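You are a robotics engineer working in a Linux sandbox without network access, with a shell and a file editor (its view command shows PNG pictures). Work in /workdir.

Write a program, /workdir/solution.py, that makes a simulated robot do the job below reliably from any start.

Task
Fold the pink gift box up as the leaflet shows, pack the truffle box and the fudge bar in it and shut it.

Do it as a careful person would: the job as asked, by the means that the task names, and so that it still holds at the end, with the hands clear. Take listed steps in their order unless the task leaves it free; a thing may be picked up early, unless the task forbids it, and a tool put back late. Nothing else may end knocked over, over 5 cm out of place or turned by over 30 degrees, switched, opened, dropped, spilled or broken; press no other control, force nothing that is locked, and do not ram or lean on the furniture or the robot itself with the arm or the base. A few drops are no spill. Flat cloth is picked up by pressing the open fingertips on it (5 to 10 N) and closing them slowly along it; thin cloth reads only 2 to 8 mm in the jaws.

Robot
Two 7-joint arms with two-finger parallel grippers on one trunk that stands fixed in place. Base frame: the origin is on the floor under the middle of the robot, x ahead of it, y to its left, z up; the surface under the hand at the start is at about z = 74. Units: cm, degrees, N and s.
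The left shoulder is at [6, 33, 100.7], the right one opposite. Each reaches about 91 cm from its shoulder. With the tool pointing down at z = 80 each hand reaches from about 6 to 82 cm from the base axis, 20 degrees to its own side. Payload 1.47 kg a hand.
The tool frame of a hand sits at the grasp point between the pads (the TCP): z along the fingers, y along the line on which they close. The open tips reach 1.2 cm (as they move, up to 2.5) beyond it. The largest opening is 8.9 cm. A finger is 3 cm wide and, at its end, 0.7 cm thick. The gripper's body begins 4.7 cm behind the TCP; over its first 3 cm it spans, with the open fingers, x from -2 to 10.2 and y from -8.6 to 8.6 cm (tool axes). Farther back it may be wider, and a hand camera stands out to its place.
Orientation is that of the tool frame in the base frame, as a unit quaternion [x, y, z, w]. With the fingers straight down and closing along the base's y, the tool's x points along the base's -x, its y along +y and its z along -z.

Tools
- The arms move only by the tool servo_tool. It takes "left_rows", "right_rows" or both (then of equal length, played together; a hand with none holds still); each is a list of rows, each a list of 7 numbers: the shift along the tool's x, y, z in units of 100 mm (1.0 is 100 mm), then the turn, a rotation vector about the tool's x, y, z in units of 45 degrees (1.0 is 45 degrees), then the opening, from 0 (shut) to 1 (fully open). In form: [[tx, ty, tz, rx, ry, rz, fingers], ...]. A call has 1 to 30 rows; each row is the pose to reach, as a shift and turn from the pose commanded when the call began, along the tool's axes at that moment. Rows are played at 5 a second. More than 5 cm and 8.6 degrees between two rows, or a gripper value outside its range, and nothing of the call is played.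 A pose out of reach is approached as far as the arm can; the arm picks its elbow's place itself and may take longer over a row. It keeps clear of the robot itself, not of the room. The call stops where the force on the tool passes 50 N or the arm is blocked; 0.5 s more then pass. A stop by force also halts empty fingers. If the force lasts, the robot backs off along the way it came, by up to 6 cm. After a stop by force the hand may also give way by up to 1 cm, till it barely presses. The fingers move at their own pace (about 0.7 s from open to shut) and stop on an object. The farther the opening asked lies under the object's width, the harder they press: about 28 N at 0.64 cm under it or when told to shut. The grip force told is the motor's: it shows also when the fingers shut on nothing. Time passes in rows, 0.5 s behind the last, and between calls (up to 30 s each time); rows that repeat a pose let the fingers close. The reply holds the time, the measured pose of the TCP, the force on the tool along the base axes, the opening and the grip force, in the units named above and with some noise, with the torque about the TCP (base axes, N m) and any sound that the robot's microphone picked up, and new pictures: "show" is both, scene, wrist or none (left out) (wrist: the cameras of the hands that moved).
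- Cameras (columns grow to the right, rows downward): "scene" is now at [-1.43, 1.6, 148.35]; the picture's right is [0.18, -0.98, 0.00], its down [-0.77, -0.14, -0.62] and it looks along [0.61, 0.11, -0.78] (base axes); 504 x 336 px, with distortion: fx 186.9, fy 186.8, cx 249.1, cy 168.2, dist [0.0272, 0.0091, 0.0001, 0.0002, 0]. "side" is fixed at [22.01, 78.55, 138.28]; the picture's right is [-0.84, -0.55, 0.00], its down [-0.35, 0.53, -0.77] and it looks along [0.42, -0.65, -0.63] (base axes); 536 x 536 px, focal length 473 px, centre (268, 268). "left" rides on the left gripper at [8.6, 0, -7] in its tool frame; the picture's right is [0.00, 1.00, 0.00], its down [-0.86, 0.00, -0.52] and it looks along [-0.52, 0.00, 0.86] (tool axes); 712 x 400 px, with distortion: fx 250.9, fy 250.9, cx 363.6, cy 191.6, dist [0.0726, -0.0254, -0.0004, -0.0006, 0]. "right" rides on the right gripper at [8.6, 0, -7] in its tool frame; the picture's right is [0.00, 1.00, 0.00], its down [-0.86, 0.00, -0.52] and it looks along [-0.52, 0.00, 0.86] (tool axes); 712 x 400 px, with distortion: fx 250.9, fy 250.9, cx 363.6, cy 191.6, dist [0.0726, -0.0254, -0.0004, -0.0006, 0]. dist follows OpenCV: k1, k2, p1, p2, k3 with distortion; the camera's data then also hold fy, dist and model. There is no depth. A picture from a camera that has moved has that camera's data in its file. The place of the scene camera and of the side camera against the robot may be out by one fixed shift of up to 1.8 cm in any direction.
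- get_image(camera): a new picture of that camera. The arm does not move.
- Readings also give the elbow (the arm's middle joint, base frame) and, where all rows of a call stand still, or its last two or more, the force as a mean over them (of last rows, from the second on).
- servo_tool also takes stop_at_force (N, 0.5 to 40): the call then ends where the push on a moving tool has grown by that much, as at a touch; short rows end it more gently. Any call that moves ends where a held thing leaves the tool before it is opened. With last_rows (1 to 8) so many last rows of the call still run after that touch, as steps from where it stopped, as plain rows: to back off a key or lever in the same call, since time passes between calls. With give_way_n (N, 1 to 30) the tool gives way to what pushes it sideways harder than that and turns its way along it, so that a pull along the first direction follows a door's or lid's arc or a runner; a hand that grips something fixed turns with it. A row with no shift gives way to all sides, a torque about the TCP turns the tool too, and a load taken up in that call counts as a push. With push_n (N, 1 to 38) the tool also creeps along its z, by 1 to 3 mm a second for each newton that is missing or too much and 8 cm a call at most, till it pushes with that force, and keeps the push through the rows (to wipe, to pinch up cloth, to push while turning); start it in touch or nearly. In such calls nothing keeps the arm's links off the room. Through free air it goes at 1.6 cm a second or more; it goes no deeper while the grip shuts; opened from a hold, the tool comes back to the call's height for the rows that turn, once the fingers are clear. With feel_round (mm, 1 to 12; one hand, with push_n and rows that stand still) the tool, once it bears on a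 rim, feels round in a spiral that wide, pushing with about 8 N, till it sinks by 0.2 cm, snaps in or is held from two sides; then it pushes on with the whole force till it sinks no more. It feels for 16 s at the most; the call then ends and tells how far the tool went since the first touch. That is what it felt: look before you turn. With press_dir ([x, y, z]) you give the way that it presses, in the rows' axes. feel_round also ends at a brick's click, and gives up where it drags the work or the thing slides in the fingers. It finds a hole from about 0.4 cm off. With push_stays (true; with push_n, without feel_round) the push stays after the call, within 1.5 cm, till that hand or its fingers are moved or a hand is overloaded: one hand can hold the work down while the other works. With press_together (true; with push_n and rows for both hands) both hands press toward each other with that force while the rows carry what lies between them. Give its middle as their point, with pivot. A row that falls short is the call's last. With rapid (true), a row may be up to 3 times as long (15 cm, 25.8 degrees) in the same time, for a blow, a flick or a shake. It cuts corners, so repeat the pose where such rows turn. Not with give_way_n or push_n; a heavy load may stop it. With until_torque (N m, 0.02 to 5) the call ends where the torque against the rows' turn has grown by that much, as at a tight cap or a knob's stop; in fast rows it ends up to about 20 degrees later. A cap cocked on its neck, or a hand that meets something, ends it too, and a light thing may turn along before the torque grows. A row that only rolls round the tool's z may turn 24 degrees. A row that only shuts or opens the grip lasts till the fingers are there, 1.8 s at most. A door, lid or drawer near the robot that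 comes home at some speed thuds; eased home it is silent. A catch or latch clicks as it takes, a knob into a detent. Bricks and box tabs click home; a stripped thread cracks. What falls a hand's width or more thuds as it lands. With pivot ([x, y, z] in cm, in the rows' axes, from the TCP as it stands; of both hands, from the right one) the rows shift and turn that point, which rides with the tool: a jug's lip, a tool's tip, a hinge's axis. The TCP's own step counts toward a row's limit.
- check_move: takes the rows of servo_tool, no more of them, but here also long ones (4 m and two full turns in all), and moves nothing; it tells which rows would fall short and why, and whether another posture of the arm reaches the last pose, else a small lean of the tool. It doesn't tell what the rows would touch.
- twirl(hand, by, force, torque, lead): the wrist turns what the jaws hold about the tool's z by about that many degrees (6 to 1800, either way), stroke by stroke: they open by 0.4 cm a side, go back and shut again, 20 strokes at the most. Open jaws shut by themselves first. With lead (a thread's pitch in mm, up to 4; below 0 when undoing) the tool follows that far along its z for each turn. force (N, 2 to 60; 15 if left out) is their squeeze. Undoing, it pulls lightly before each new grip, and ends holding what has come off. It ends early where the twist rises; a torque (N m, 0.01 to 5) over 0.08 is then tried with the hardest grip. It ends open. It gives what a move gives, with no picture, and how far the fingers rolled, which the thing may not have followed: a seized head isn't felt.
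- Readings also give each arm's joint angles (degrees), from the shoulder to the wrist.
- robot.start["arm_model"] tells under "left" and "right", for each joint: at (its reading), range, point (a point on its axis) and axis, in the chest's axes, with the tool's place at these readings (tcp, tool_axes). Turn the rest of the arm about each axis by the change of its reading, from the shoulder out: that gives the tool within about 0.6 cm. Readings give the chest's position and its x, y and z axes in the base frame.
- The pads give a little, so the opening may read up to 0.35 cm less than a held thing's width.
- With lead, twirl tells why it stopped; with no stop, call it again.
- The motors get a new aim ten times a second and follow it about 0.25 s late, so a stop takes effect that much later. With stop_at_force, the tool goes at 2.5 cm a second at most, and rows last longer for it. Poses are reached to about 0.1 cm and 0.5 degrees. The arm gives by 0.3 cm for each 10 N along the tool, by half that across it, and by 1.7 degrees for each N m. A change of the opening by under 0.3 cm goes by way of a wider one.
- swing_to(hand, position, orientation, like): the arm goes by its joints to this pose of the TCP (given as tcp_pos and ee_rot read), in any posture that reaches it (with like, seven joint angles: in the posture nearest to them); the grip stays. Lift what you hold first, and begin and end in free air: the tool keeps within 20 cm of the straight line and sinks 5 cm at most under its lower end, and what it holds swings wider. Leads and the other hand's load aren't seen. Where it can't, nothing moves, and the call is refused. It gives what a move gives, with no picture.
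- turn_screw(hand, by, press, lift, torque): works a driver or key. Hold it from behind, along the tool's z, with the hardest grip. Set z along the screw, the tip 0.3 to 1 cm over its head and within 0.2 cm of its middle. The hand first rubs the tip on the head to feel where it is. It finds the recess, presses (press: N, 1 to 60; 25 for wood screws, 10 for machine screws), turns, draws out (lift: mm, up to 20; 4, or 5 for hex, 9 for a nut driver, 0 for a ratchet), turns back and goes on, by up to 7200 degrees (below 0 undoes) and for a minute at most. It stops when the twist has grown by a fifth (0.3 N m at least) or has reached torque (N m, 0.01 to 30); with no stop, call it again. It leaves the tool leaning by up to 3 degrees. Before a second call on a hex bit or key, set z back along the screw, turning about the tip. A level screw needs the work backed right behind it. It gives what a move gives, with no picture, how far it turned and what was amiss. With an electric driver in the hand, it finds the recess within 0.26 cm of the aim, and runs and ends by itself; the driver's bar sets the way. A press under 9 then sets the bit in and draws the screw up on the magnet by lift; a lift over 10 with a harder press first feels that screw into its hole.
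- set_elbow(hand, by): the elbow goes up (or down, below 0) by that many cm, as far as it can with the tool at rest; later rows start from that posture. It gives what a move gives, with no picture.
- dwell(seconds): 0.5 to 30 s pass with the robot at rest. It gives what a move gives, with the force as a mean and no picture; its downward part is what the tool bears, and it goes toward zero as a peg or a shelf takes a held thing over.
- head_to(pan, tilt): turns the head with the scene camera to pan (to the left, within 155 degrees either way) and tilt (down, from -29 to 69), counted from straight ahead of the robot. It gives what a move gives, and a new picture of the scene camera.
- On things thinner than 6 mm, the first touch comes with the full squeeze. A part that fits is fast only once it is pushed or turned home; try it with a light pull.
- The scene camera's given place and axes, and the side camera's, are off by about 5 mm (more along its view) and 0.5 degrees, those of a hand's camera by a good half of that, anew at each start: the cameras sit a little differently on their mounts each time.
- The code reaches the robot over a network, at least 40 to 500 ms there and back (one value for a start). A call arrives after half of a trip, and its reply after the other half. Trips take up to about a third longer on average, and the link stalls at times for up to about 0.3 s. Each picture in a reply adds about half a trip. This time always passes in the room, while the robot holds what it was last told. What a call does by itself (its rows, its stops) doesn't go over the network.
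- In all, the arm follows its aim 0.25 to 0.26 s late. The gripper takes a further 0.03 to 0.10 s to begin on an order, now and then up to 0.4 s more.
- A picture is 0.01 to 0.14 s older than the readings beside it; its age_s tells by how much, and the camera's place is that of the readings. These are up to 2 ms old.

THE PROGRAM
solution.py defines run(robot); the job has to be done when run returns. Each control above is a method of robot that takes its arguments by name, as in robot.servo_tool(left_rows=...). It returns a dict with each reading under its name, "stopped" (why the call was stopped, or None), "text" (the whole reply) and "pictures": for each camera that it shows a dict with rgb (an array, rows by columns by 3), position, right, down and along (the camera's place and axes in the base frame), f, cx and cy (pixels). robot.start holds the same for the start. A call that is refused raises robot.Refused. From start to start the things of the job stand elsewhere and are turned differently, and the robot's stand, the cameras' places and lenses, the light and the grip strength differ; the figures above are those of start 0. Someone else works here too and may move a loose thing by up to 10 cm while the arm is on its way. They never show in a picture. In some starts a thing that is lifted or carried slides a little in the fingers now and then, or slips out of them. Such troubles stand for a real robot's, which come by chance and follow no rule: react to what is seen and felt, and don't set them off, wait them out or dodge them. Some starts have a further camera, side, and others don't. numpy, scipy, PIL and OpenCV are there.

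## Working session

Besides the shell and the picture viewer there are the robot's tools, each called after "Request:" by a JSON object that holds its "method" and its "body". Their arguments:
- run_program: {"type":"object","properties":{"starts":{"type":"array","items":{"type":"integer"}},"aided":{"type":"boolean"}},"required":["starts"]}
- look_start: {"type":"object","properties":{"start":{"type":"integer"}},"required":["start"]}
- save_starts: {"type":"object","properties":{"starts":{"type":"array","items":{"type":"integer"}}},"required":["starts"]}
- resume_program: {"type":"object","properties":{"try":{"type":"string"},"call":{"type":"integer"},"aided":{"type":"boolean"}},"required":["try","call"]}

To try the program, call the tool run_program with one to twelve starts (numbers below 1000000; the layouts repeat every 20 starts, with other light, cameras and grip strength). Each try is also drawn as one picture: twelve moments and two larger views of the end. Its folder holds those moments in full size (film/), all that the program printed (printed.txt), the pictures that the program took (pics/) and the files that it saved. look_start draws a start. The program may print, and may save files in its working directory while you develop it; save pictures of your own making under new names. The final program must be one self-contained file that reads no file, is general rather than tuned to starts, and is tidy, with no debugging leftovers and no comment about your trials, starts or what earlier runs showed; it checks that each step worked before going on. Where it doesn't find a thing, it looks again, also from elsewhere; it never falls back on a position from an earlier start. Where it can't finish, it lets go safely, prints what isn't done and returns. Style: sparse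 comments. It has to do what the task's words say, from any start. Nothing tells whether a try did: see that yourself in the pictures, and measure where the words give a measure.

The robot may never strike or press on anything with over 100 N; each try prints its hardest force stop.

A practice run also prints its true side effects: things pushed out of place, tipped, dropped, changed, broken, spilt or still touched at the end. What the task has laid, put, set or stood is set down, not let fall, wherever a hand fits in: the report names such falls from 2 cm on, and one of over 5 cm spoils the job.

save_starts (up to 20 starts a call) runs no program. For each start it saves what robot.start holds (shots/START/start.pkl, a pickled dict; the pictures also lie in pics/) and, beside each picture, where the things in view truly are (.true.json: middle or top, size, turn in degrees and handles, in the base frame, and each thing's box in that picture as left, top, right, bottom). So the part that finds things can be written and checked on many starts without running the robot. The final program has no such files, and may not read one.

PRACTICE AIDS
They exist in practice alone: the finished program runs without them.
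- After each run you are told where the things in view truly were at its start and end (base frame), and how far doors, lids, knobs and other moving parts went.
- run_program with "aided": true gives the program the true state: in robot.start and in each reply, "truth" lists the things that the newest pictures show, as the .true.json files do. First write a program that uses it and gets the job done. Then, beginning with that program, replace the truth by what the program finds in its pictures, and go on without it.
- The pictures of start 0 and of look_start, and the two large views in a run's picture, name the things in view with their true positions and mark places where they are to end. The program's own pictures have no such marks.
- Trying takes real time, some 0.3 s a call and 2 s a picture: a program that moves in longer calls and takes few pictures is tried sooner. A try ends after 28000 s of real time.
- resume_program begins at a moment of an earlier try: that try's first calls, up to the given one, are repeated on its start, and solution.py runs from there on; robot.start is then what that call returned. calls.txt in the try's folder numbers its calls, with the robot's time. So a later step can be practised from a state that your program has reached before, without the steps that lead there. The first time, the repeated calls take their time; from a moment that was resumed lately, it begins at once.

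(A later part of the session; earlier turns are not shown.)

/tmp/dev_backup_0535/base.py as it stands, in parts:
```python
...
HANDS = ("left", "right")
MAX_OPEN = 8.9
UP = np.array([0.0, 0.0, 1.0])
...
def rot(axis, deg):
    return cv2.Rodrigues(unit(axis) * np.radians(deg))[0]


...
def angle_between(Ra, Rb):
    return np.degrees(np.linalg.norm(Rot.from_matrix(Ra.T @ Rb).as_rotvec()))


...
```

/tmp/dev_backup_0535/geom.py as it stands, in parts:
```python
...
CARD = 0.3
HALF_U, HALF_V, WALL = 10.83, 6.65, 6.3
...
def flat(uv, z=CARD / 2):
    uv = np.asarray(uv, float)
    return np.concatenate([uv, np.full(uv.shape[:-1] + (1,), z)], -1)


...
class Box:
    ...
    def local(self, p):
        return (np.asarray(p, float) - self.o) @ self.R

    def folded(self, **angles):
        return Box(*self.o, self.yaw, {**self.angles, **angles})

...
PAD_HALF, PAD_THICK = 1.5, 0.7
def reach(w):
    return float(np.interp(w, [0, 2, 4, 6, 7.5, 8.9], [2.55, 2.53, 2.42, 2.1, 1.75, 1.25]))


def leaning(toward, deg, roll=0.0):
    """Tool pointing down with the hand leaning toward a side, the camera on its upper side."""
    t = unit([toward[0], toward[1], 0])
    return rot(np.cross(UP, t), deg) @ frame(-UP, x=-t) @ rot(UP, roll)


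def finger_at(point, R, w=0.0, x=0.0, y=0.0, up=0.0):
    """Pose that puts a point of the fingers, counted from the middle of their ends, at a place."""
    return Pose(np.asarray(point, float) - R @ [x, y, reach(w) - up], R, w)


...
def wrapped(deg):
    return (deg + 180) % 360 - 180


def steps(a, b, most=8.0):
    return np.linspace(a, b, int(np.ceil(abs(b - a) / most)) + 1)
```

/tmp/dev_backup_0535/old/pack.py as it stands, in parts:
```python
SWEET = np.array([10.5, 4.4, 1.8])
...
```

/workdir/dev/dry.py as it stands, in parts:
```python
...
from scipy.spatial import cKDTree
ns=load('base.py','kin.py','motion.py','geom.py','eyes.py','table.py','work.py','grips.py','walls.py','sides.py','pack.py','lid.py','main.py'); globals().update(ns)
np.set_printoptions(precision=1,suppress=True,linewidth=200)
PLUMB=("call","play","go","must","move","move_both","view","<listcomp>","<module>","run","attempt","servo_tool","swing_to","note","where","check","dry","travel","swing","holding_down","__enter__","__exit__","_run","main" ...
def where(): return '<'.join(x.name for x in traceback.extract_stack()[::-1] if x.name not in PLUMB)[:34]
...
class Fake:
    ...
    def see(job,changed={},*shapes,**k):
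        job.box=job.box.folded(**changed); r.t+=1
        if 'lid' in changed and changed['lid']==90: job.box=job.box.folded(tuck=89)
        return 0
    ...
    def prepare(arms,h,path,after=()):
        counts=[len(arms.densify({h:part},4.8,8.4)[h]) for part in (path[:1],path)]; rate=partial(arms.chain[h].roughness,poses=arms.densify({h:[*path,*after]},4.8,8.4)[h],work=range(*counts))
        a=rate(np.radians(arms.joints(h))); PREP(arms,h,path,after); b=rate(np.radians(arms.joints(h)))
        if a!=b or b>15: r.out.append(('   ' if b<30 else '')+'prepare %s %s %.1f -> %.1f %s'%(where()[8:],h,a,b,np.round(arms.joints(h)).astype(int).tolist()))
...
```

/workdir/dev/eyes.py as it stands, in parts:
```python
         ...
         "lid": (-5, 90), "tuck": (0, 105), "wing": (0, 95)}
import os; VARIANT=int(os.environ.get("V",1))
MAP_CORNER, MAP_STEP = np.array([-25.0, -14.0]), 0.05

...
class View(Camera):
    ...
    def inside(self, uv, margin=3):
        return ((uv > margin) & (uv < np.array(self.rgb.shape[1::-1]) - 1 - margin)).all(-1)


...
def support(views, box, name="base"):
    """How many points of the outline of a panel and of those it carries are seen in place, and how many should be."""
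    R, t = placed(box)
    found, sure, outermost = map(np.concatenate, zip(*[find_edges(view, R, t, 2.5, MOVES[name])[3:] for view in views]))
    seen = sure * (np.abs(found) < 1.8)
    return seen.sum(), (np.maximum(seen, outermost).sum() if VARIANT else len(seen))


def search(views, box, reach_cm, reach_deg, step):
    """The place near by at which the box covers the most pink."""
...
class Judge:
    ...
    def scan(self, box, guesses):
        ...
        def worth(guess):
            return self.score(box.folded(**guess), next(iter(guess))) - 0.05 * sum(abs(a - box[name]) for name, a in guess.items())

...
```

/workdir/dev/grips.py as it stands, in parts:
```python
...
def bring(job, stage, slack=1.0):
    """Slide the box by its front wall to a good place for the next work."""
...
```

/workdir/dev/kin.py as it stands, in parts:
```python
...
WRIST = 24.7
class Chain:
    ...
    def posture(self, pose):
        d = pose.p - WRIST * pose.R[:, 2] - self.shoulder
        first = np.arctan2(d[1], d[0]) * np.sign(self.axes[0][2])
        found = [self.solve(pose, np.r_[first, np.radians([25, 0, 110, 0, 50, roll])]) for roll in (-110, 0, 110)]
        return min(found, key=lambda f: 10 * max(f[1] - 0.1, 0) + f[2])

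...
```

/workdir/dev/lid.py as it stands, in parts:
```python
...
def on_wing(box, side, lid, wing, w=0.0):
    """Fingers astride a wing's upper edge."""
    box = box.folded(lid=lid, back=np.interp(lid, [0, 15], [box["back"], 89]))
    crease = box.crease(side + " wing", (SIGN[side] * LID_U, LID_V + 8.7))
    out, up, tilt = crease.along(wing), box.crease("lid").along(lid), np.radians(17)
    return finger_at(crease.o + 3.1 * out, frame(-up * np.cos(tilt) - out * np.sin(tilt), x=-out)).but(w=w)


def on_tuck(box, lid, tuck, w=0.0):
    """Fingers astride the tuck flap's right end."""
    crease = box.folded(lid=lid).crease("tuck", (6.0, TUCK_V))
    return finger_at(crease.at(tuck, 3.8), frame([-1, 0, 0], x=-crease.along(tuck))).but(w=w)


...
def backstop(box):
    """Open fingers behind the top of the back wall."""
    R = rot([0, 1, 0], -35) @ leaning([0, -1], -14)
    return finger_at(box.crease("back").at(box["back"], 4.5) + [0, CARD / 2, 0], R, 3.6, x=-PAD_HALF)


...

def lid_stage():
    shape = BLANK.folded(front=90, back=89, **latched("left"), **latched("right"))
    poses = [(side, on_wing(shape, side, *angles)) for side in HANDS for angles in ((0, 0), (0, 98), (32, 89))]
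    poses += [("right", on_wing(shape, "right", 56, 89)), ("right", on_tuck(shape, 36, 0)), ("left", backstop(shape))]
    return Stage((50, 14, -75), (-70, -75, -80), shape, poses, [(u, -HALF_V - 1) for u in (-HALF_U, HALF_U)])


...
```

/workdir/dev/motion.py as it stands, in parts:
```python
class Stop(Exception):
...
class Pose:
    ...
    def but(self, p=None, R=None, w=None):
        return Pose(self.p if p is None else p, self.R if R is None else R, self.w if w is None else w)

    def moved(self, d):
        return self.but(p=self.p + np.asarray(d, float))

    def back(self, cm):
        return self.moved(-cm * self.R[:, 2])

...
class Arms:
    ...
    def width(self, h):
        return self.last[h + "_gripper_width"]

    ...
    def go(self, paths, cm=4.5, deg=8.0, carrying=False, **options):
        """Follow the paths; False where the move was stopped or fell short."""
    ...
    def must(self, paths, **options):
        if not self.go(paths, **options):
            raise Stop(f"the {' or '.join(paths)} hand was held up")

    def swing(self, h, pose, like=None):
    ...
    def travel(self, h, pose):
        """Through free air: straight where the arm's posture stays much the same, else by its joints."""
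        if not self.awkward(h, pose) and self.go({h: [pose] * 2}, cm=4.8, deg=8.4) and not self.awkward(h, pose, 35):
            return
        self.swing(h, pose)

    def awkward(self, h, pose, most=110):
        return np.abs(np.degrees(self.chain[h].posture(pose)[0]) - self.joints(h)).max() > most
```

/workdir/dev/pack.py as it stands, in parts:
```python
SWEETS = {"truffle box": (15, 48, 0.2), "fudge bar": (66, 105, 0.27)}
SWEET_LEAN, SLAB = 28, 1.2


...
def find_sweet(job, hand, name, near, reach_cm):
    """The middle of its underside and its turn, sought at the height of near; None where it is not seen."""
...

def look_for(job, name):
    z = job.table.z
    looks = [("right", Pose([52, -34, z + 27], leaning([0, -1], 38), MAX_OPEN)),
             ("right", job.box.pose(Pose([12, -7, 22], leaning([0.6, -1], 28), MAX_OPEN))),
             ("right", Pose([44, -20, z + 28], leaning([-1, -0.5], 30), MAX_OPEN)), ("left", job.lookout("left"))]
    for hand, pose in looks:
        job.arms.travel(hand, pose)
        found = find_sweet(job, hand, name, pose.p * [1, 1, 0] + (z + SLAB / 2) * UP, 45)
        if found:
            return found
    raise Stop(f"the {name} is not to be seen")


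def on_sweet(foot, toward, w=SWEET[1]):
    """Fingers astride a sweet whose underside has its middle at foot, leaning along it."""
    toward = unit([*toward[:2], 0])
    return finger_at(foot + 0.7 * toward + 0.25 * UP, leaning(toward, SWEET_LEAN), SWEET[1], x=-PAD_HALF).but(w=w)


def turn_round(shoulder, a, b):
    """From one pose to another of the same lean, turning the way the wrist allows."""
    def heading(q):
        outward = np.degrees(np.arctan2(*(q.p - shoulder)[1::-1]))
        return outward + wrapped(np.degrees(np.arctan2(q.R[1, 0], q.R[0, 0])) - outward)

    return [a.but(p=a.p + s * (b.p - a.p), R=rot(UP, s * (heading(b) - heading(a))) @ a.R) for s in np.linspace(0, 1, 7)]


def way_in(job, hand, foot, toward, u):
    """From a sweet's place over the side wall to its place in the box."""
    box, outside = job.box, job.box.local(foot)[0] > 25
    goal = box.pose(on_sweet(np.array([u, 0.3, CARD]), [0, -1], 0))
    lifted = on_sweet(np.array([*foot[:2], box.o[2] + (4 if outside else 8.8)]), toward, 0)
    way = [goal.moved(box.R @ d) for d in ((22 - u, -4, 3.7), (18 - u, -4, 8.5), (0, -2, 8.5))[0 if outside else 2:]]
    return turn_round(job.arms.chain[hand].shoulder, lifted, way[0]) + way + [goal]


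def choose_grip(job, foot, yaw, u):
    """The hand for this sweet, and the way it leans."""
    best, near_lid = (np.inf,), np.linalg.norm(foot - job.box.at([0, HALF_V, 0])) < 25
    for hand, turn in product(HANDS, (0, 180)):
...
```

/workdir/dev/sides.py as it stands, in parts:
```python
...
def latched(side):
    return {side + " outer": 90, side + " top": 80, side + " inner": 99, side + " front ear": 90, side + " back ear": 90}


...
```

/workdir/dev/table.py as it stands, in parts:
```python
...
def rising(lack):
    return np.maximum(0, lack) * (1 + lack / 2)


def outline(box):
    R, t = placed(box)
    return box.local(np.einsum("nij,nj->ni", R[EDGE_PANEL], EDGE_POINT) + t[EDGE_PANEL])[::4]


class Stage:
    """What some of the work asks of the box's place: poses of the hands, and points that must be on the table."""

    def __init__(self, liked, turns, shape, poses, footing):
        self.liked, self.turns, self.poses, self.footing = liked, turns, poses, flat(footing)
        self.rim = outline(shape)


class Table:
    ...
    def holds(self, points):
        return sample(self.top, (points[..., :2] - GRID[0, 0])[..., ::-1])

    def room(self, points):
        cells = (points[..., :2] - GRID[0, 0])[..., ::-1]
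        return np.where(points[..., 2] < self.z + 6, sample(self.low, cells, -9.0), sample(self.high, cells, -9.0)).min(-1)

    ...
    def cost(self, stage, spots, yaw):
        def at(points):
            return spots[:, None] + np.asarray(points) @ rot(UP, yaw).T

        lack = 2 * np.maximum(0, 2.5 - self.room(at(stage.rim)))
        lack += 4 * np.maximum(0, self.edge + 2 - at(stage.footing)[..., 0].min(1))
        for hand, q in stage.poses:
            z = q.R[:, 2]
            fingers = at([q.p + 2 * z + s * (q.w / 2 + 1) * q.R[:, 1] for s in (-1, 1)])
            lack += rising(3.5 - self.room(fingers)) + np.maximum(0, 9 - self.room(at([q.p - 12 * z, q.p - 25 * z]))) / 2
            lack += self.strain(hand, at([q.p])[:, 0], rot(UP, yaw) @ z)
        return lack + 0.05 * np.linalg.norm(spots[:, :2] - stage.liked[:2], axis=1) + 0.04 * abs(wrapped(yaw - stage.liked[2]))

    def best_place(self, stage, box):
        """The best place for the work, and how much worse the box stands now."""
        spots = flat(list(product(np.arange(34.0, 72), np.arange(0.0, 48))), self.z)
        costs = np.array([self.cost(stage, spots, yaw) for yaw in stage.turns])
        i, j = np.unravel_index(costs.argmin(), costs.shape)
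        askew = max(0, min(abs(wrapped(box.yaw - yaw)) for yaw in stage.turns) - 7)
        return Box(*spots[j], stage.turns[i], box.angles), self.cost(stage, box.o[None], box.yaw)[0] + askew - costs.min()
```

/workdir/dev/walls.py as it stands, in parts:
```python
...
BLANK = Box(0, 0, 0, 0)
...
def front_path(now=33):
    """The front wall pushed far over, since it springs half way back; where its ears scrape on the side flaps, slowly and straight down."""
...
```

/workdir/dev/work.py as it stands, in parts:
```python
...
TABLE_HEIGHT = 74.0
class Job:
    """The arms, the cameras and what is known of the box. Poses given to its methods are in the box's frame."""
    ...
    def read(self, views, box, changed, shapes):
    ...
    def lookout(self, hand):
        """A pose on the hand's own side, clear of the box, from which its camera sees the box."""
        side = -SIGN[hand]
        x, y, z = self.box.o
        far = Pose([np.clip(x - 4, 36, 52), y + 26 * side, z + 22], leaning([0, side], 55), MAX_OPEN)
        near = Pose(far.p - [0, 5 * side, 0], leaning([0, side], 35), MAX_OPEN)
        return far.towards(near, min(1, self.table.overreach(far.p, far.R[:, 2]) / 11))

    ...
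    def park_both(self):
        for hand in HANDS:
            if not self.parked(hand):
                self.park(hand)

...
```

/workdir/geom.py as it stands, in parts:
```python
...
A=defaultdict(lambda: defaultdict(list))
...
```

```bash
cd /workdir/dev; cp pack.py /tmp/pack_old.py; python3 - <<'E'
s=open('eyes.py').read()
s=s.replace('import os; VARIANT=int(os.environ.get("V",1))\n','')
s=s.replace("(np.maximum(seen, outermost).sum() if VARIANT else len(seen))","np.maximum(seen, outermost).sum()")
s=s.replace("- 0.05 * sum(abs(a - box[name])","- 0.15 * sum(abs(a - box[name])")
open('eyes.py','w').write(s)

s=open('table.py').read()
s=s.replace('''    """What some of the work asks of the box's place: poses of the hands, and points that must be on the table."""

    def __init__(self, liked, turns, shape, poses, footing):
        self.liked, self.turns, self.poses, self.footing = liked, turns, poses, flat(footing)
        self.rim = outline(shape)
''','''    """What some of the work asks of the box's place: poses of the hands, points that must be on the table, points in the room to keep off."""

    def __init__(self, liked, turns, shape, poses, footing, shunned=()):
        self.liked, self.turns, self.poses, self.footing, self.shunned = liked, turns, poses, flat(footing), shunned
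        self.rim = outline(shape)
''')
s=s.replace('''        lack = 2 * np.maximum(0, 2.5 - self.room(at(stage.rim)))
''','''        rim = at(stage.rim)
        lack = 2 * np.maximum(0, 2.5 - self.room(rim)) + sum(rising(10 - np.linalg.norm(rim - p, axis=-1).min(1)) for p in stage.shunned)
''')
open('table.py','w').write(s)

s=open('lid.py').read()
s=s.replace('''def lid_stage():
    shape = BLANK.folded(front=90, back=89, **latched("left"), **latched("right"))
    poses = [(side, on_wing(shape, side, *angles)) for side in HANDS for angles in ((0, 0), (0, 98), (32, 89))]
    poses += [("right", on_wing(shape, "right", 56, 89)), ("right", on_tuck(shape, 36, 0)), ("left", backstop(shape))]
    return Stage((50, 14, -75), (-70, -75, -80), shape, poses, [(u, -HALF_V - 1) for u in (-HALF_U, HALF_U)])
''','''def lid_stage():
    poses = [(side, on_wing(TRAY, side, *angles)) for side in HANDS for angles in ((0, 0), (0, 98), (32, 89))]
    poses += [("right", on_wing(TRAY, "right", 56, 89)), ("right", on_tuck(TRAY, 36, 0)), ("left", backstop(TRAY))]
    return Stage((50, 14, -75), (-70, -75, -80), TRAY, poses, TRAY_FOOTING)
''')
open('lid.py','w').write(s)

s=open('pack.py').read()
head=s[:s.index('def look_for')]
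head=head.replace('''SWEET_LEAN, SLAB = 28, 1.2
''','''SLAB = 1.2
TRAY = BLANK.folded(front=90, back=89, **latched("left"), **latched("right"))
TRAY_FOOTING = [(u, -HALF_V - 1) for u in (-HALF_U, HALF_U)]
OVER_SWEETS = Pose([52, -34, TABLE_HEIGHT + 27], leaning([0, -1], 38), MAX_OPEN)
''')
body='''def look_for(job, name):
    z = job.table.z
    looks = [("right", OVER_SWEETS), ("right", job.box.pose(Pose([12, -7, 22], leaning([0.6, -1], 28), MAX_OPEN))),
             ("right", Pose([44, -20, z + 28], leaning([-1, -0.5], 30), MAX_OPEN)), ("left", job.lookout("left"))]
    for hand, pose in looks:
        job.arms.travel(hand, pose)
        found = find_sweet(job, hand, name, pose.p * [1, 1, 0] + (z + SLAB / 2) * UP, 45)
        if found:
            return found
    raise Stop(f"the {name} is not to be seen")


def heading(v):
    return np.degrees(np.arctan2(v[1], v[0]))


def on_sweet(foot, yaw, skew=0, w=0.0):
    """Fingers astride a sweet whose underside has its middle at foot, leaning along it. Askew and leaning more, they reach farther."""
    toward, (ahead, lean) = rot(UP, yaw + skew)[:, 0], (0, 44) if skew else (0.7, 28)
    return finger_at(foot + ahead * toward + 0.25 * UP, leaning(toward, lean), SWEET[1], x=-PAD_HALF).but(w=w)


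def in_box(u, height=0.0):
    return on_sweet(np.array([u, 0.3, CARD + height]), -90)


def turn_round(shoulder, a, b):
    """From one pose to another of the same lean, turning the way the wrist allows."""
    start, end = (heading(q.p - shoulder) + wrapped(heading(q.R[:, 0]) - heading(q.p - shoulder)) for q in (a, b))
    return [a.but(p=a.p + s * (b.p - a.p), R=rot(UP, s * (end - start)) @ a.R) for s in np.linspace(0, 1, 7)]


def way_in(job, foot, yaw, u):
    """From a sweet's place, low as long as may be, over the side wall to its place in the box."""
    box, aside = job.box, job.box.local(foot)[0]
    goal, height = box.pose(in_box(u)), 3.7 if aside > 25 else 8.5
    lifted = on_sweet(np.array([*foot[:2], box.o[2] + CARD + height]), yaw)
    way = [goal.moved(box.R @ d) for d in ((22 - u, -4, height), (18 - u, -4, 8.5), (0, -2, 8.5))[0 if aside > 16 else 2:]]
    return turn_round(job.arms.chain["right"].shoulder, lifted, way[0]) + way + [goal]


def choose_grip(job, foot, yaw):
    """The end of the sweet that the hand leans to, and how far askew it has to come."""
    best, near_lid = (np.inf,), np.linalg.norm(foot - job.box.at([0, HALF_V, 0])) < 25
    for end, skew in product((yaw, yaw + 180), (0, 25, -25)):
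        postures = [job.arms.chain["right"].posture(on_sweet(foot + height * UP, end, skew)) for height in (0, 10)]
        cost = sum(10 * miss + odd + 5 * max(0, 0.75 - q[3]) for q, miss, odd in postures)
        best = min(best, (cost + 4 * bool(skew) + 3 * near_lid * np.sin(np.radians(end - job.box.yaw)), end, skew))
    return best[1:]


def make_room(job, pose, later):
    """Bring the box out of the way of the arm at this pose, and within its reach for the later ones."""
    liked, wrist = job.table.best_place(lid_stage(), job.box)[0], pose.back(WRIST).p
    arm = np.r_[np.linspace(pose.p, wrist, 4), np.linspace(wrist, job.arms.chain["right"].shoulder, 7)[1:4]]
    bring(job, Stage((*liked.o[:2], liked.yaw), (-70, -75, -80, -90), TRAY, [("right", q) for q in later], TRAY_FOOTING, arm))
    job.arms.travel("right", OVER_SWEETS)


def touch_down(job, pose):
    """Down to the pose or to what is in the way; returns the pose just short of that."""
    job.arms.go({"right": pose}, cm=0.25, stop_at_force=3, carrying=True)
    return pose.but(p=[*pose.p[:2], job.arms.pose("right").p[2] + 0.1])


def take_sweet(job, name, foot, yaw, skew, later):
    """Shut the right hand on the sweet; returns the sweet's place and turn as last seen."""
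    arms, w = job.arms, 8.0 if skew else 6.6

    def above(*heights):
        return [on_sweet(foot + height * UP, yaw, skew, w) for height in heights]

    first, = above(12)
    if arms.awkward("right", first) or angle_between(arms.aim["right"].R, first.R) > 100:
        arms.swing("right", first if job.box.local(foot)[0] > 25 else first.but(p=arms.aim["right"].p))
    arms.prepare("right", above(12, 0) + later)
    for height in (12, 6, 6, 6):
        arms.must({"right": above(height, height)})
        found = find_sweet(job, "right", name, foot, 13)
        if not found:
            raise Stop(f"the {name} is gone")
        shift, foot, yaw = np.linalg.norm(found[0] - foot), found[0], yaw + wrapped(2 * (found[1] - yaw)) / 2
        if shift < 1.0 and height < 12:
            break
    foot[2] = job.table.z
    arms.must({"right": above(3.5, 3.2)})
    q = touch_down(job, *above(-0.2))
    q = q.moved((-q.R[2, 2] * (reach(SWEET[1]) - reach(w)) - 0.1) * UP)
    foot[2] += q.p[2] - above(0)[0].p[2]
    if foot[2] > job.table.z + SLAB + 0.9:
        raise Stop(f"a finger came down on something by the {name}")
    arms.must({"right": [q] + [q.but(w=0)] * 4})
    if not -0.5 < arms.width("right") - SWEET[1] < (2.2 if skew else 0.5):
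        raise Stop(f"the {name} was not caught")
    return foot, yaw


def let_go(job, pose):
    q = touch_down(job, pose.moved(-0.5 * UP)).but(w=max(job.arms.width("right"), SWEET[1]) + 0.9)
    job.arms.must({"right": [q, q, q.moved(8 * UP)] + [q.but(w=7.5).moved(12 * UP)] * 2}, cm=2.5)


def turn_sweet(job, name, foot, yaw, skew):
    """A sweet that lies far off and crosswise is turned on the spot to point at the shoulder."""
    make_room(job, on_sweet(foot, yaw, skew), [])
    foot, yaw = take_sweet(job, name, foot, yaw, skew, [])
    q, turn = job.arms.aim["right"], wrapped(heading(job.arms.chain["right"].shoulder - foot) - yaw - skew)
    path = [Pose(foot + R @ (q.p - foot) + 0.4 * UP, R @ q.R, 0) for R in map(partial(rot, UP), steps(0, turn))]
    job.arms.must({"right": path + path[-1:]})
    let_go(job, path[-1].moved(-0.4 * UP))


def put_in(job, name, foot, yaw, u):
    arms = job.arms
    if np.abs(job.box.local(foot)[:2] / [HALF_U, HALF_V]).max() > 1.2:
        make_room(job, on_sweet(foot, yaw), [in_box(u), in_box(u, 8.5)])
    foot, yaw = take_sweet(job, name, foot, yaw, 0, way_in(job, foot, yaw, u))
    box, taken, (*way, goal) = job.box, arms.aim["right"], way_in(job, foot, yaw, u)
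    try:
        arms.must({"right": way + way[-1:]}, cm=3, carrying=True)
        if abs(arms.width("right") - SWEET[1]) > 0.5:
            raise Stop(f"the {name} slipped out")
        held = box.at([u, 0.3 - 2, CARD + 8.5])
        found = find_sweet(job, "right", name, held, 3)
        slid = (found[0] - held) @ box.R[:, 1] if found else 0.0
        goal = goal.moved(np.clip(-slid, -1.2, 2.5) * box.R[:, 1])
        if not arms.go({"right": [goal.moved(8 * UP), goal.moved(1.2 * UP)]}, cm=1.0, stop_at_force=6, carrying=True):
            raise Stop(f"the {name} did not go in")
    except Stop:
        if arms.width("right") > 2:
            arms.go({"right": way[::-1] + [taken.moved(UP)]}, cm=3)
            let_go(job, taken)
        raise
    let_go(job, goal)


def lies_inside(box, foot, yaw):
    corners = box.local(foot + np.array(list(product((-0.5, 0.5), (-0.5, 0.5), (0,)))) * SWEET @ rot(UP, yaw).T)
    return np.abs(corners[:, 0]).max() < 9.2 and -6.0 < corners[:, 1].min() and corners[:, 1].max() < 6.9


def pack(job, name):
    job.see()
    found = look_for(job, name)
    if not lies_inside(job.box, *found):
        other, (yaw, skew) = next(iter(job.packed.values()), 3.1), choose_grip(job, *found)
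        if skew:
            turn_sweet(job, name, found[0], yaw, skew)
            found = look_for(job, name)
            yaw = choose_grip(job, *found)[0]
        put_in(job, name, found[0], yaw, np.clip(other - 6.2 * np.sign(other), -5.5, 5.5))
        job.see(cameras=["right"])
        found = find_sweet(job, "right", name, job.box.at([0, 0, CARD]), 12)
    if found and lies_inside(job.box, *found):
        job.packed[name] = job.box.local(found[0])[0]
    job.park_both()
'''
open('pack.py','w').write(head+body)
E
./mk; cat dry.py
```

```text
"""kinematic dry run of the whole program; python3 dry.py [starts] [-v]"""
from tools import *
import traceback, time
from clear import load, hand_parts, clearance
from mimic import follow
from scipy.spatial import cKDTree
ns=load('base.py','kin.py','motion.py','geom.py','eyes.py','table.py','work.py','grips.py','walls.py','sides.py','pack.py','lid.py','main.py'); globals().update(ns)
np.set_printoptions(precision=1,suppress=True,linewidth=200)
PLUMB=("call","play","go","must","move","move_both","view","<listcomp>","<module>","run","attempt","servo_tool","swing_to","note","where","check","dry","travel","swing","holding_down","__enter__","__exit__","_run","main")
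def where(): return '<'.join(x.name for x in traceback.extract_stack()[::-1] if x.name not in PLUMB)[:34]
HP={}; PREP=Arms.prepare
def hand_pts(pose):
    k=round(pose.w)
    if k not in HP: HP[k]=np.concatenate(list(hand_parts(min(k,8.9)).values()))[::3]
    return pose.p+HP[k]@pose.R.T
class Fake:
    class Refused(Exception): pass
    def __init__(s,n):
        s.start=start(n); s.T=truth(n); s.ch={h:Chain(s.start,h) for h in HANDS}; s.t=0; s.n=0; s.out=[]; s.log=[]
        s.q={h:np.radians(s.start[h+'_joint angles']) for h in HANDS}
        s.aim={h:Pose(*s.ch[h].forward(s.q[h])[:2],8.9) for h in HANDS}; s.holds={h:0.3 for h in HANDS}
        s.start={**s.start,**s.reply()}
    def reply(s,text='',stopped=None):
        r=dict(text=text,stopped=stopped,t=s.t)
        for h in HANDS:
            p,R,_,_=s.ch[h].forward(s.q[h])
            r.update({h+'_tcp_pos':p,h+'_ee_rot':Rot.from_matrix(R).as_quat(),h+'_gripper_width':max(s.aim[h].w,s.holds[h]),h+'_wrist_force':[0,0,0],h+'_joint angles':np.degrees(s.q[h])})
        return r
    def note(s,text): s.out.append('%d %s: %s'%(s.n,where(),text))
    def links(s,h,q):
        p,R,_,P=s.ch[h].forward(q); w=p-24.7*R[:,2]
        return np.concatenate([np.linspace(P[3],w,7),np.linspace(w,p-17*R[:,2],3)]),Pose(p,R,s.aim[h].w)
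    def check(s,Q,free=False):
        n=max(len(v) for v in Q.values()); near=(99,); low={}; job=s.job
        for i in list(range(0,n,2))+[n-1]:
            L={h:s.links(h,Q[h][min(i,len(Q[h])-1)] if h in Q else s.q[h]) for h in HANDS}
            H={h:hand_pts(L[h][1]) for h in HANDS}
            d=[np.linalg.norm(L['left'][0][:,None]-L['right'][0],axis=-1).min()-12]
            if np.linalg.norm(L['left'][1].p-L['right'][1].p)<45: d+=[cKDTree(H['left']).query(H['right'])[0].min()]
            d+=[np.linalg.norm(L[h][0][:,None]-H[OTHER[h]][::4],axis=-1).min()-6 for h in HANDS]
            near=min(near,(min(d),int(np.argmin(d))))
            for h in Q:
                A=L[h][0]; body=np.maximum(np.abs(A[6:]-[6,0,100.7])-[0,33,0],0)
                low[h,'body']=min(low.get((h,'body'),99),np.linalg.norm(body,axis=1).min()-18)
                P=s.ch[h].forward(Q[h][min(i,len(Q[h])-1)])[3]; low[h,'WALL']=min(low.get((h,'WALL'),99),s.wall-6.5-max(P[3:5,1].max(),A[6,1]-0.8))
                for name,t in s.T.items():
                    if name.startswith('pink') or 'size' not in t: continue
                    if name in SWEETS and ('pack' in where() or name in job.packed): continue
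                    loc=(H[h]-t['centre'])@rot(UP,t.get('yaw',0))
                    low[h,name]=min(low.get((h,name),99),np.linalg.norm(np.maximum(np.abs(loc)-np.array(t['size'])/2,0),axis=1).min()+(1.5 if 'pack' in where() else 0))
                if free and job.box is not None and np.linalg.norm(L[h][1].p-job.box.at(MIDDLE))<45 and (free==2 or i>=n//3):
                    q=L[h][1]; c=clearance(ns,job.box,Pose(job.box.local(q.p),job.box.R.T@q.R,q.w)); k=min(c,key=c.get)
                    if c[k]<(2.5 if free==2 else 0.7): low[h,'/'.join(k)]=min(low.get((h,'/'.join(k)),99),c[k]-(1 if free==2 else 0))
        if near[0]<1.2: s.note('ARMS %.1f (%d)'%near)
        bad=['%s:%s %.1f'%(k[0][0],k[1],v) for k,v in low.items() if v<1.5]
        if bad: s.note('NEAR '+', '.join(bad[:3]))
    def servo_tool(s,**k):
        s.n+=1; Q={}; text=''; w=where(); free=w.startswith(('park','hover','look_for','survey','pick_up'))
        for h in HANDS:
            rows=k.get(h+'_rows')
            if not rows: continue
            assert len(rows)<=30
            a=s.aim[h]; P=[Pose(a.p+a.R@np.array(r[:3])*10,a.R@Rot.from_rotvec(np.radians(45)*np.array(r[3:6])).as_matrix(),r[6]*8.9) for r in rows]
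            Q[h],M=follow(s.ch[h],s.q[h],P,sub=2); D=np.degrees(np.vstack([s.q[h],Q[h]])); step=np.abs(np.diff(D,axis=0)); o=[]
            if M.max()>0.4: o.append('miss %.1f/%.1f'%(M.max(),M[-1]))
            if step.max()>(50 if free else 25): o.append('step j%d %d'%(step.max(0).argmax()+1,step.max()))
            lim=np.minimum(np.degrees(s.ch[h].hi)-D[1:],D[1:]-np.degrees(s.ch[h].lo)).min(0)
            if lim.min()<(1 if free else 5): o.append('limit j%d'%(lim.argmin()+1))
            sig=min(np.linalg.svd(s.ch[h].forward(q)[2]*np.array([1,1,1,20,20,20])[:,None],compute_uv=False)[-1] for q in Q[h][::-2])
            if not free and sig<1.5: o.append('sig %.1f'%sig)
            if o: s.note(h[0]+' '+' '.join(o)+' '+str(np.round(D[-1]).astype(int).tolist()))
            s.log.append((s.n,w,h,D))
            s.aim[h]=P[-1]
            if M[-1]>1.0: text+=h+' hand out of reach'; s.aim[h]=Pose(*s.ch[h].forward(Q[h][-1])[:2],P[-1].w)
        s.check(Q,free and not w.startswith('pick_up')); s.t+=0.2*len(next(iter(Q.values())))+0.8
        for h in Q: s.q[h]=Q[h][-1]
        return s.reply(text)
    def swing_to(s,hand,position,orientation,like=None):
        s.n+=1; h=hand; goal=Pose(position,Rot.from_quat(orientation).as_matrix(),s.aim[h].w); ch=s.ch[h]
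        q0=np.radians(like) if like is not None else ch.posture(goal)[0]
        q,m=follow(ch,q0,[goal]*3); q=q[-1]
        Q=np.linspace(s.q[h],q,14); P=np.array([ch.forward(x)[0] for x in Q]); a,b=P[0],P[-1]
        k=np.clip((P-a)@(b-a)/max((b-a)@(b-a),1e-6),0,1); off=np.linalg.norm(P-a-k[:,None]*(b-a),axis=1).max(); sink=min(a[2],b[2])-P[:,2].min()
        s.log.append((s.n,'SWING '+where(),h,np.degrees(Q)))
        if m[-1]>0.5: s.note('swing refused %s miss %.1f'%(h,m[-1])); raise s.Refused('no')
        if off>24: s.note('swing wide %s off %.0f sink %.0f'%(h,off,sink))
        s.check({h:Q},2) if sink<6 else None; s.q[h]=q; s.aim[h]=goal; s.t+=3
        return s.reply()
def dry(n,verbose=False):
    r=Fake(n); job=r.job=Job(r); T=r.T
    V=[View(k,p,np.zeros(6)) for k,p in r.start['pictures'].items() if k!='side']
    blank=find_box(V,Box(0,0,74,0))
    for v in V: v.set_cast(colour_cast([v],blank))
    table=Table(V,blank,job.arms.chain)
    f=glob.glob('/workdir/runs/039_start%d/survey.pkl'%n)
    if f and n not in (1,3,6):
        d=pickle.load(open(f[0],'rb')); table.free=d['free']; table.edge=d['edge']; table.low,table.high=(distances(table.free|(GRID[...,0]<table.edge+k)) for k in (3,48))
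    r.wall=table.wall
    class J:
        def __init__(s,*a): pass
        def trusts(s,b,*a): return True
    saved=dict(ns)
    def see(job,changed={},*shapes,**k):
        job.box=job.box.folded(**changed); r.t+=1
        if 'lid' in changed and changed['lid']==90: job.box=job.box.folded(tuck=89)
        return 0
    Job.see=see; Job.view=lambda job,name:V[0]
    Job.press=lambda job,hands,force:setattr(r,'t',r.t+4)
    def drag(job,pair,way):
        saved['drag'](job,pair,way); turn=wrapped(way[-1].yaw-way[0].yaw); yaw=way[-1].yaw-np.clip(0.375*turn,-15,15)
        job.box=Box(*(way[-1].at(MIDDLE)-rot(UP,yaw)@MIDDLE),yaw); r.out.append('   drag -> (%.0f,%.0f,%.0f)'%(*job.box.o[:2],yaw))
    def latch(job,side,pose):
        job.move(side,[pose.but(w=0)]*3+[pose.moved(-UP)]+[pose.but(w=3.5)]*2+[pose.but(w=3.5).back(4)]); return True
    inside={}
    def find_sweet(job,hand,name,near,reach):
        if name in inside: return inside[name]
        if reach==3: return near,0
        return np.array(T[name]['centre'])-0.9*UP,T[name]['yaw']
    def touch_down(job,hand,pose):
        q=pose.moved(1.2*UP) if 'pick_up' in where() else pose
        job.arms.go({hand:q}); r.holds[hand]=4.4 if 'pick_up' in where() else 0.3
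        return q
    def put_in(job,name,hand,taken,foot,u):
        saved['put_in'](job,name,hand,taken,foot,u); inside[name]=(job.box.at([u,0.3,CARD]),job.box.yaw+90); r.out.append('   %s by %s'%(name,hand))
    def prepare(arms,h,path,after=()):
        counts=[len(arms.densify({h:part},4.8,8.4)[h]) for part in (path[:1],path)]; rate=partial(arms.chain[h].roughness,poses=arms.densify({h:[*path,*after]},4.8,8.4)[h],work=range(*counts))
        a=rate(np.radians(arms.joints(h))); PREP(arms,h,path,after); b=rate(np.radians(arms.joints(h)))
        if a!=b or b>15: r.out.append(('   ' if b<30 else '')+'prepare %s %s %.1f -> %.1f %s'%(where()[8:],h,a,b,np.round(arms.joints(h)).astype(int).tolist()))
    Arms.prepare=prepare
    ns.update(drag=drag,latch=latch,find_sweet=find_sweet,touch_down=touch_down,put_in=put_in,Judge=J,find_box=lambda *a:blank,fit=lambda v,b,*a:b,colour_cast=lambda *a:np.zeros(2),Table=lambda *a:table,print=lambda *a:r.out.append('>> '+' '.join(a)),TRIES=1)
    places=[]
    try:
        for k,step in enumerate(STEPS[:int(os.environ.get('N',99))]):
            ok=ns['attempt'](job,step); places.append('%d(%.0f,%.0f,%.0f)'%(k,*job.box.o[:2],job.box.yaw))
            if not ok: break
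    finally: ns.update(saved)
    places=[b for a,b in zip(['']+places,places) if a[1:]!=b[1:]]
    print('== %d edge %.0f wall %.0f t=%.0f calls %d'%(n,table.edge,table.wall,r.t,r.n),*places)
    for l in r.out:
        if verbose or not l.startswith('   '): print('  ',l)
    pickle.dump(r.log,open('/tmp/dry%d.pkl'%n,'wb'))
if __name__=='__main__':
    for n in [int(a) for a in sys.argv[1:] if a.isdigit()] or range(20): dry(n,'-v' in sys.argv)
```

```bash
cd /workdir/dev; (OMP_NUM_THREADS=1 python3 t31.py > /tmp/v2.txt 2>&1 &) ; echo started
```

```text
started
```

```bash
cd /workdir/dev; python3 - <<'E'
s=open('dry.py').read()
s=s.replace('''        return np.array(T[name]['centre'])-0.9*UP,T[name]['yaw']
    def touch_down(job,hand,pose):
        q=pose.moved(1.2*UP) if 'pick_up' in where() else pose
        job.arms.go({hand:q}); r.holds[hand]=4.4 if 'pick_up' in where() else 0.3
        return q
    def put_in(job,name,hand,taken,foot,u):
        saved['put_in'](job,name,hand,taken,foot,u); inside[name]=(job.box.at([u,0.3,CARD]),job.box.yaw+90); r.out.append('   %s by %s'%(name,hand))
''','''        return np.array(T[name]['centre'])-0.9*UP,T[name]['yaw']
    def touch_down(job,pose):
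        hand='right'; q=pose.moved(1.2*UP) if 'take_sweet' in where() else pose
        job.arms.go({hand:q}); r.holds[hand]=4.4 if 'take_sweet' in where() else 0.3
        return q
    def put_in(job,name,foot,yaw,u):
        saved['put_in'](job,name,foot,yaw,u); inside[name]=(job.box.at([u,0.3,CARD]),job.box.yaw+90); r.out.append('   %s yaw %.0f box (%.0f,%.0f,%.0f)'%(name,yaw,*job.box.o[:2],job.box.yaw))
    def turn_sweet(job,name,foot,yaw,skew):
        saved['turn_sweet'](job,name,foot,yaw,skew); T[name]['yaw']=ns['heading'](job.arms.chain['right'].shoulder-foot); r.out.append('turned %s skew %d box (%.0f,%.0f,%.0f)'%(name,skew,*job.box.o[:2],job.box.yaw))
''')
s=s.replace("put_in=put_in,Judge","put_in=put_in,turn_sweet=turn_sweet,Judge")
s=s.replace("'survey','pick_up'))","'survey','take_sweet','make_room','fly'))").replace("not w.startswith('pick_up')","not w.startswith('take_sweet')")
s=s.replace('''                for name,t in s.T.items():
''','''                if job.table is not None:
                    rim=job.box.at(outline(job.box)); low[h,'arm/box']=min(low.get((h,'arm/box'),99),np.linalg.norm(A[:,None]-rim,axis=-1).min()-5.5)
                    if where().startswith(('take_sweet','turn_sweet','put_in')): low[h,'hand/lid']=min(low.get((h,'hand/lid'),99),np.linalg.norm(H[h][::3,None]-rim[rim[:,2]>82],axis=-1).min())
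                for name,t in s.T.items():
''')
s=s.replace("('pack' in where() or name in job.packed)","(re.search('sweet|put_in|let_go|pack',where()) or name in job.packed)").replace("(1.5 if 'pack' in where() else 0)","(1.5 if re.search('sweet|put_in|let_go|pack',where()) else 0)")
s=s.replace("def where(): return '<'.join(x.name for x in traceback.extract_stack()[::-1] if x.name not in PLUMB)[:34]","def where(): return '<'.join(x.name for x in traceback.extract_stack()[::-1] if x.name not in PLUMB+('fly',))[:44]")
open('dry.py','w').write(s)
E
OMP_NUM_THREADS=1 python3 dry.py 6 9 0 -v 2>&1 | cut -c1-200 | grep -v "drag ->"
```

```text
== 6 edge 38 wall 85 t=754 calls 271 0(63,29,25) 1(55,17,4) 2(61,17,0) 3(50,14,-90) 7(51,13,-75) 8(51,20,-75) 9(51,13,-75)
      prepare prepare<roll_side left 65.4 -> 3.4 [-82, 15, 51, 117, 35, 86, -132]
   turned truffle box skew 25 box (54,28,-75)
   192 put_in<put_in<pack: NEAR r:hand/lid 1.5
      truffle box yaw -156 box (51,13,-75)
      fudge bar yaw 134 box (51,20,-75)
      prepare prepare<fold_wings<close_up left 30.8 -> 7.7 [-69, 13, 39, 117, 38, 87, -133]
      prepare prepare<fold_wings<close_up right 30.2 -> 8.6 [29, -3, -25, 134, 63, 64, -124]
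== 9 edge 33 wall 84 t=638 calls 223 0(57,33,-53) 1(51,22,-13) 2(56,15,0) 3(43,32,-90) 7(53,18,-80)
   47 raise_back: r step j7 26 [49, 31, 17, 115, 112, -2, -125]
   51 raise_back: r sig 1.0 [41, 29, 26, 118, 101, -5, -115]
   78 fold_ears: l limit j7 [-28, 8, 1, 144, 72, 43, -138]
   103 raise_sides: NEAR r:marble slab 1.0
   104 raise_sides: NEAR r:marble slab 0.9
      prepare prepare<roll_side right 19.8 -> 19.8 [39, -5, -1, 137, 83, 40, -117]
   119 roll_side: r sig 1.3 [120, 53, -64, 112, 58, 17, 35]
   123 latch<roll_side: NEAR r:body 0.8
   124 park<roll_side: NEAR r:body -0.3
      prepare prepare<roll_side left 21.1 -> 21.1 [-56, 18, 4, 101, 27, 101, -147]
      truffle box yaw 183 box (53,18,-80)
      fudge bar yaw 190 box (53,18,-80)
      prepare prepare<fold_wings<close_up left 112.5 -> 7.5 [11, 30, -58, 102, 57, 111, -149]
      prepare prepare<fold_wings<close_up right 19.7 -> 19.7 [10, 2, 0, 129, 67, 61, -121]
== 0 edge 33 wall 89 t=694 calls 244 0(54,31,-119) 1(54,17,0) 2(56,14,0) 3(48,17,-90) 7(55,19,-75) 9(51,13,-75)
      prepare prepare<break_back<raise_back right 16.6 -> 16.6 [3, 6, 2, 123, 64, 65, -122]
   55 raise_back: r sig 1.4 [45, 27, 21, 120, 103, -2, -116]
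      prepare prepare<roll_side left 234.7 -> 2.6 [-87, 15, 52, 117, 32, 89, -134]
      truffle box yaw 136 box (55,19,-75)
      fudge bar yaw 143 box (55,19,-75)
      prepare prepare<fold_wings<close_up left 53.4 -> 7.6 [-69, 13, 39, 117, 38, 87, -133]
      prepare prepare<fold_wings<close_up right 24.9 -> 24.9 [15, -3, -12, 134, 64, 65, -124]
```

```bash
cd /workdir/dev; python3 - <<'E'
s=open('pack.py').read()
old=s[s.index('    box, aside = job.box'):s.index('    return turn_round(job.arms')]
new='''    box, (aside, behind, _) = job.box, job.box.local(foot)
    goal, height = box.pose(in_box(u)), 3.7 if aside > 25 or behind > 12 else 8.5
    lifted = on_sweet(np.array([*foot[:2], box.o[2] + CARD + height]), yaw)
    stations = [(27, height)] * bool(behind > 5) + [(22, height), (18, 8.5)] * bool(aside > 16)
    way = [box.pose(in_box(at, z).moved([0, -4, 0])) for at, z in stations] + [box.pose(in_box(u, 8.5).moved([0, -2, 0]))]
'''
s=s.replace(old,new); open('pack.py','w').write(s)
E
./mk; cat /tmp/v2.txt; (OMP_NUM_THREADS=1 python3 dry.py 6 1 2 3 4 5 7 8 10 -v > /tmp/d1.txt 2>&1 & OMP_NUM_THREADS=1 python3 dry.py 11 12 13 14 15 16 17 18 19 -v > /tmp/d2.txt 2>&1; wait); cat /tmp/d1.txt /tmp/d2.txt | cut -c1-170 | grep -v "drag ->\|   prepare\| sig \|marble slab"
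```

```text
049_start3 346 fold_wings pos rw 96/80 
049_start3 352 attempt pos rw 92/80 
049_start9 126 raise_back pos back 23/8 ?
049_start9 126 raise_back neg back 25/8 ?
049_start9 135 raise_back pos back 73/18 ?
049_start9 135 raise_back neg back 73/18 ?
049_start9 138 attempt pos back 52/18 ?
049_start9 149 raise_back pos back 40/18 
049_start9 149 raise_back neg back 43/18 
049_start9 158 raise_back pos back 77/20 ?
049_start9 158 raise_back neg back 81/20 ?
049_start9 194 fold_ears pos  ?
049_start9 194 fold_ears neg  ?
049_start9 203 fold_ears pos  ?
049_start9 203 fold_ears neg  ?
== 6 edge 38 wall 85 t=754 calls 271 0(63,29,25) 1(55,17,4) 2(61,17,0) 3(50,14,-90) 7(51,13,-75) 8(51,20,-75) 9(51,13,-75)
   turned truffle box skew 25 box (54,28,-75)
      truffle box yaw -156 box (51,13,-75)
      fudge bar yaw 134 box (51,20,-75)
== 1 edge 27 wall 73 t=678 calls 239 0(48,18,-156) 1(46,11,-13) 2(51,11,0) 3(50,14,-90) 9(51,13,-75)
   35 park<park_both<raise_front: swing wide right off 26 sink 21
   63 park<park_both<raise_back: NEAR r:body 1.4
      truffle box yaw 92 box (50,14,-90)
      fudge bar yaw 98 box (50,14,-90)
== 2 edge 38 wall 74 t=662 calls 234 0(57,12,-64) 1(57,6,-10) 2(61,0,-10) 3(48,18,-90) 9(51,13,-75)
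   156 take_sweet<put_in<put_in<pack: r limit j7 [38, 28, -26, 111, 20, 73, -175]
   157 touch_down<take_sweet<put_in<put_in<pack: r limit j7 [35, 29, -23, 112, 20, 70, -175]
   158 take_sweet<put_in<put_in<pack: r limit j7 [35, 29, -23, 112, 20, 70, -175]
      truffle box yaw 355 box (48,18,-90)
   175 take_sweet<put_in<put_in<pack: r miss 0.8/0.0 [-4, 5, 0, 143, -145, -6, 140]
      fudge bar yaw -178 box (48,18,-90)
== 3 edge 33 wall 78 t=625 calls 220 0(55,8,-75) 1(56,14,0) 3(50,14,-90) 9(51,13,-75)
      truffle box yaw 123 box (50,14,-90)
      fudge bar yaw 130 box (50,14,-90)
== 4 edge 33 wall 79 t=627 calls 221 0(52,18,-63) 1(56,14,-0) 3(50,14,-90) 9(51,13,-75)
      truffle box yaw 176 box (50,14,-90)
      fudge bar yaw 183 box (50,14,-90)
== 5 edge 38 wall 86 t=653 calls 229 0(58,23,-91) 1(57,13,-13) 2(61,14,0) 3(48,24,-90) 7(51,13,-75)
      truffle box yaw 345 box (51,13,-75)
      fudge bar yaw 172 box (51,13,-75)
== 7 edge 28 wall 86 t=658 calls 231 0(48,18,-86) 1(47,14,0) 2(51,14,0) 3(47,18,-90) 7(52,15,-75)
   53 park<park_both<raise_back: NEAR r:body 1.4
      truffle box yaw 131 box (52,15,-75)
      fudge bar yaw 318 box (52,15,-75)
== 8 edge 24 wall 80 t=644 calls 225 0(44,17,-127) 1(48,8,0) 3(48,19,-90) 9(51,13,-75)
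   42 hover<break_back<raise_back: NEAR r:body 0.3
   43 raise_back: NEAR r:body -1.3
   47 raise_back: NEAR r:body -1.1
   49 park<park_both<raise_back: NEAR r:body -1.6
      truffle box yaw 90 box (48,19,-90)
      fudge bar yaw 96 box (48,19,-90)
== 10 edge 39 wall 83 t=647 calls 228 0(54,20,-84) 1(58,11,-13) 2(62,13,0) 3(49,18,-90) 9(52,12,-75)
      truffle box yaw 261 box (49,18,-90)
      fudge bar yaw 87 box (49,18,-90)
== 11 edge 29 wall 79 t=641 calls 230 0(48,10,-4) 2(52,14,-0) 3(48,18,-90) 9(51,13,-75)
      truffle box yaw 185 box (48,18,-90)
      fudge bar yaw 191 box (48,18,-90)
== 12 edge 19 wall 75 t=632 calls 225 0(43,18,8) 2(50,7,0) 3(50,14,-90) 9(51,13,-75)
   44 raise_back: NEAR r:body 0.7
   48 raise_back: NEAR r:body 0.9
   50 park<park_both<raise_back: NEAR r:body 0.4
      truffle box yaw 84 box (50,14,-90)
      fudge bar yaw 90 box (50,14,-90)
== 13 edge 20 wall 78 t=628 calls 221 0(45,22,-9) 2(50,14,-0) 3(43,25,-90) 7(51,13,-75)
   44 raise_back: NEAR r:body 0.7
   48 raise_back: NEAR r:body 0.9
   50 park<park_both<raise_back: NEAR r:body 0.4
   122 latch<roll_side: NEAR r:body 0.8
   123 park<roll_side: NEAR r:body -0.3
   137 latch<roll_side: l step j2 25 [-52, -32, 62, 165, 73, 25, -55]
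      truffle box yaw 306 box (51,13,-75)
      fudge bar yaw 312 box (51,13,-75)
== 14 edge 27 wall 86 t=649 calls 226 0(46,27,-115) 1(51,14,-0) 3(44,24,-90) 7(51,13,-75)
   51 park<park_both<raise_back: NEAR r:body 1.4
   124 park<roll_side: NEAR r:body 0.7
      truffle box yaw 352 box (51,13,-75)
      fudge bar yaw 178 box (51,13,-75)
== 15 edge 34 wall 69 t=650 calls 229 0(48,7,-73) 1(53,11,0) 2(57,11,0) 3(50,14,-90) 9(51,13,-75)
      truffle box yaw 212 box (50,14,-90)
      fudge bar yaw 39 box (50,14,-90)
== 16 edge 23 wall 70 t=656 calls 231 0(39,12,-55) 1(49,12,-13) 2(50,12,0) 3(50,14,-90) 9(51,13,-75)
   46 raise_back: NEAR r:body 0.7
   50 raise_back: NEAR r:body 0.9
   52 park<park_both<raise_back: NEAR r:body 0.4
   153 take_sweet<put_in<put_in<pack: r limit j7 [36, 47, -55, 90, 44, 93, -174]
   154 take_sweet<put_in<put_in<pack: r limit j7 [34, 49, -51, 91, 45, 88, -175]
   155 touch_down<take_sweet<put_in<put_in<pack: r limit j7 [33, 50, -47, 92, 45, 85, -175]
   156 take_sweet<put_in<put_in<pack: r limit j7 [33, 50, -47, 92, 44, 86, -175]
   157 put_in<put_in<pack: r limit j7 [124, 44, -79, 138, 60, 23, 1]
      truffle box yaw 326 box (50,14,-90)
      fudge bar yaw 152 box (50,14,-90)
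== 17 edge 23 wall 79 t=640 calls 224 0(51,15,9) 1(50,14,-0) 3(44,23,-90) 7(51,13,-75) 8(53,13,-75)
   38 raise_back: NEAR r:body 0.7
   42 raise_back: NEAR r:body 0.9
   44 park<park_both<raise_back: NEAR r:body 0.4
   71 fold_ears: l limit j7 [-7, 6, -4, 148, 87, 36, -138]
   117 park<roll_side: NEAR r:body 0.7
      truffle box yaw 108 box (51,13,-75)
      fudge bar yaw 114 box (53,13,-75)
== 18 edge 34 wall 73 t=649 calls 229 0(55,12,-107) 1(56,14,-13) 2(57,14,0) 3(49,15,-90) 9(51,13,-75)
      truffle box yaw 51 box (49,15,-90)
      fudge bar yaw 58 box (49,15,-90)
== 19 edge 33 wall 81 t=650 calls 228 0(52,15,-114) 1(56,14,-0) 3(49,16,-90) 9(51,13,-75)
      truffle box yaw 94 box (49,16,-90)
      fudge bar yaw 101 box (49,16,-90)
```

```bash
cd /workdir/dev; tail -n +16 /tmp/v2.txt; ./mk
cp -r /workdir/dev /tmp/dev_backup_0800
```

```text
052_start13 134 fold_ears pos lfe 100/88 
055_start6 123 raise_back pos  ?
055_start9 104 raise_back pos back 72/26 ?
055_start9 104 raise_back neg back 76/26 ?
062_start29 149 fold_ears pos lfe 100/88 
062_start29 330 attempt pos rw 20/86 
157 16 403
```

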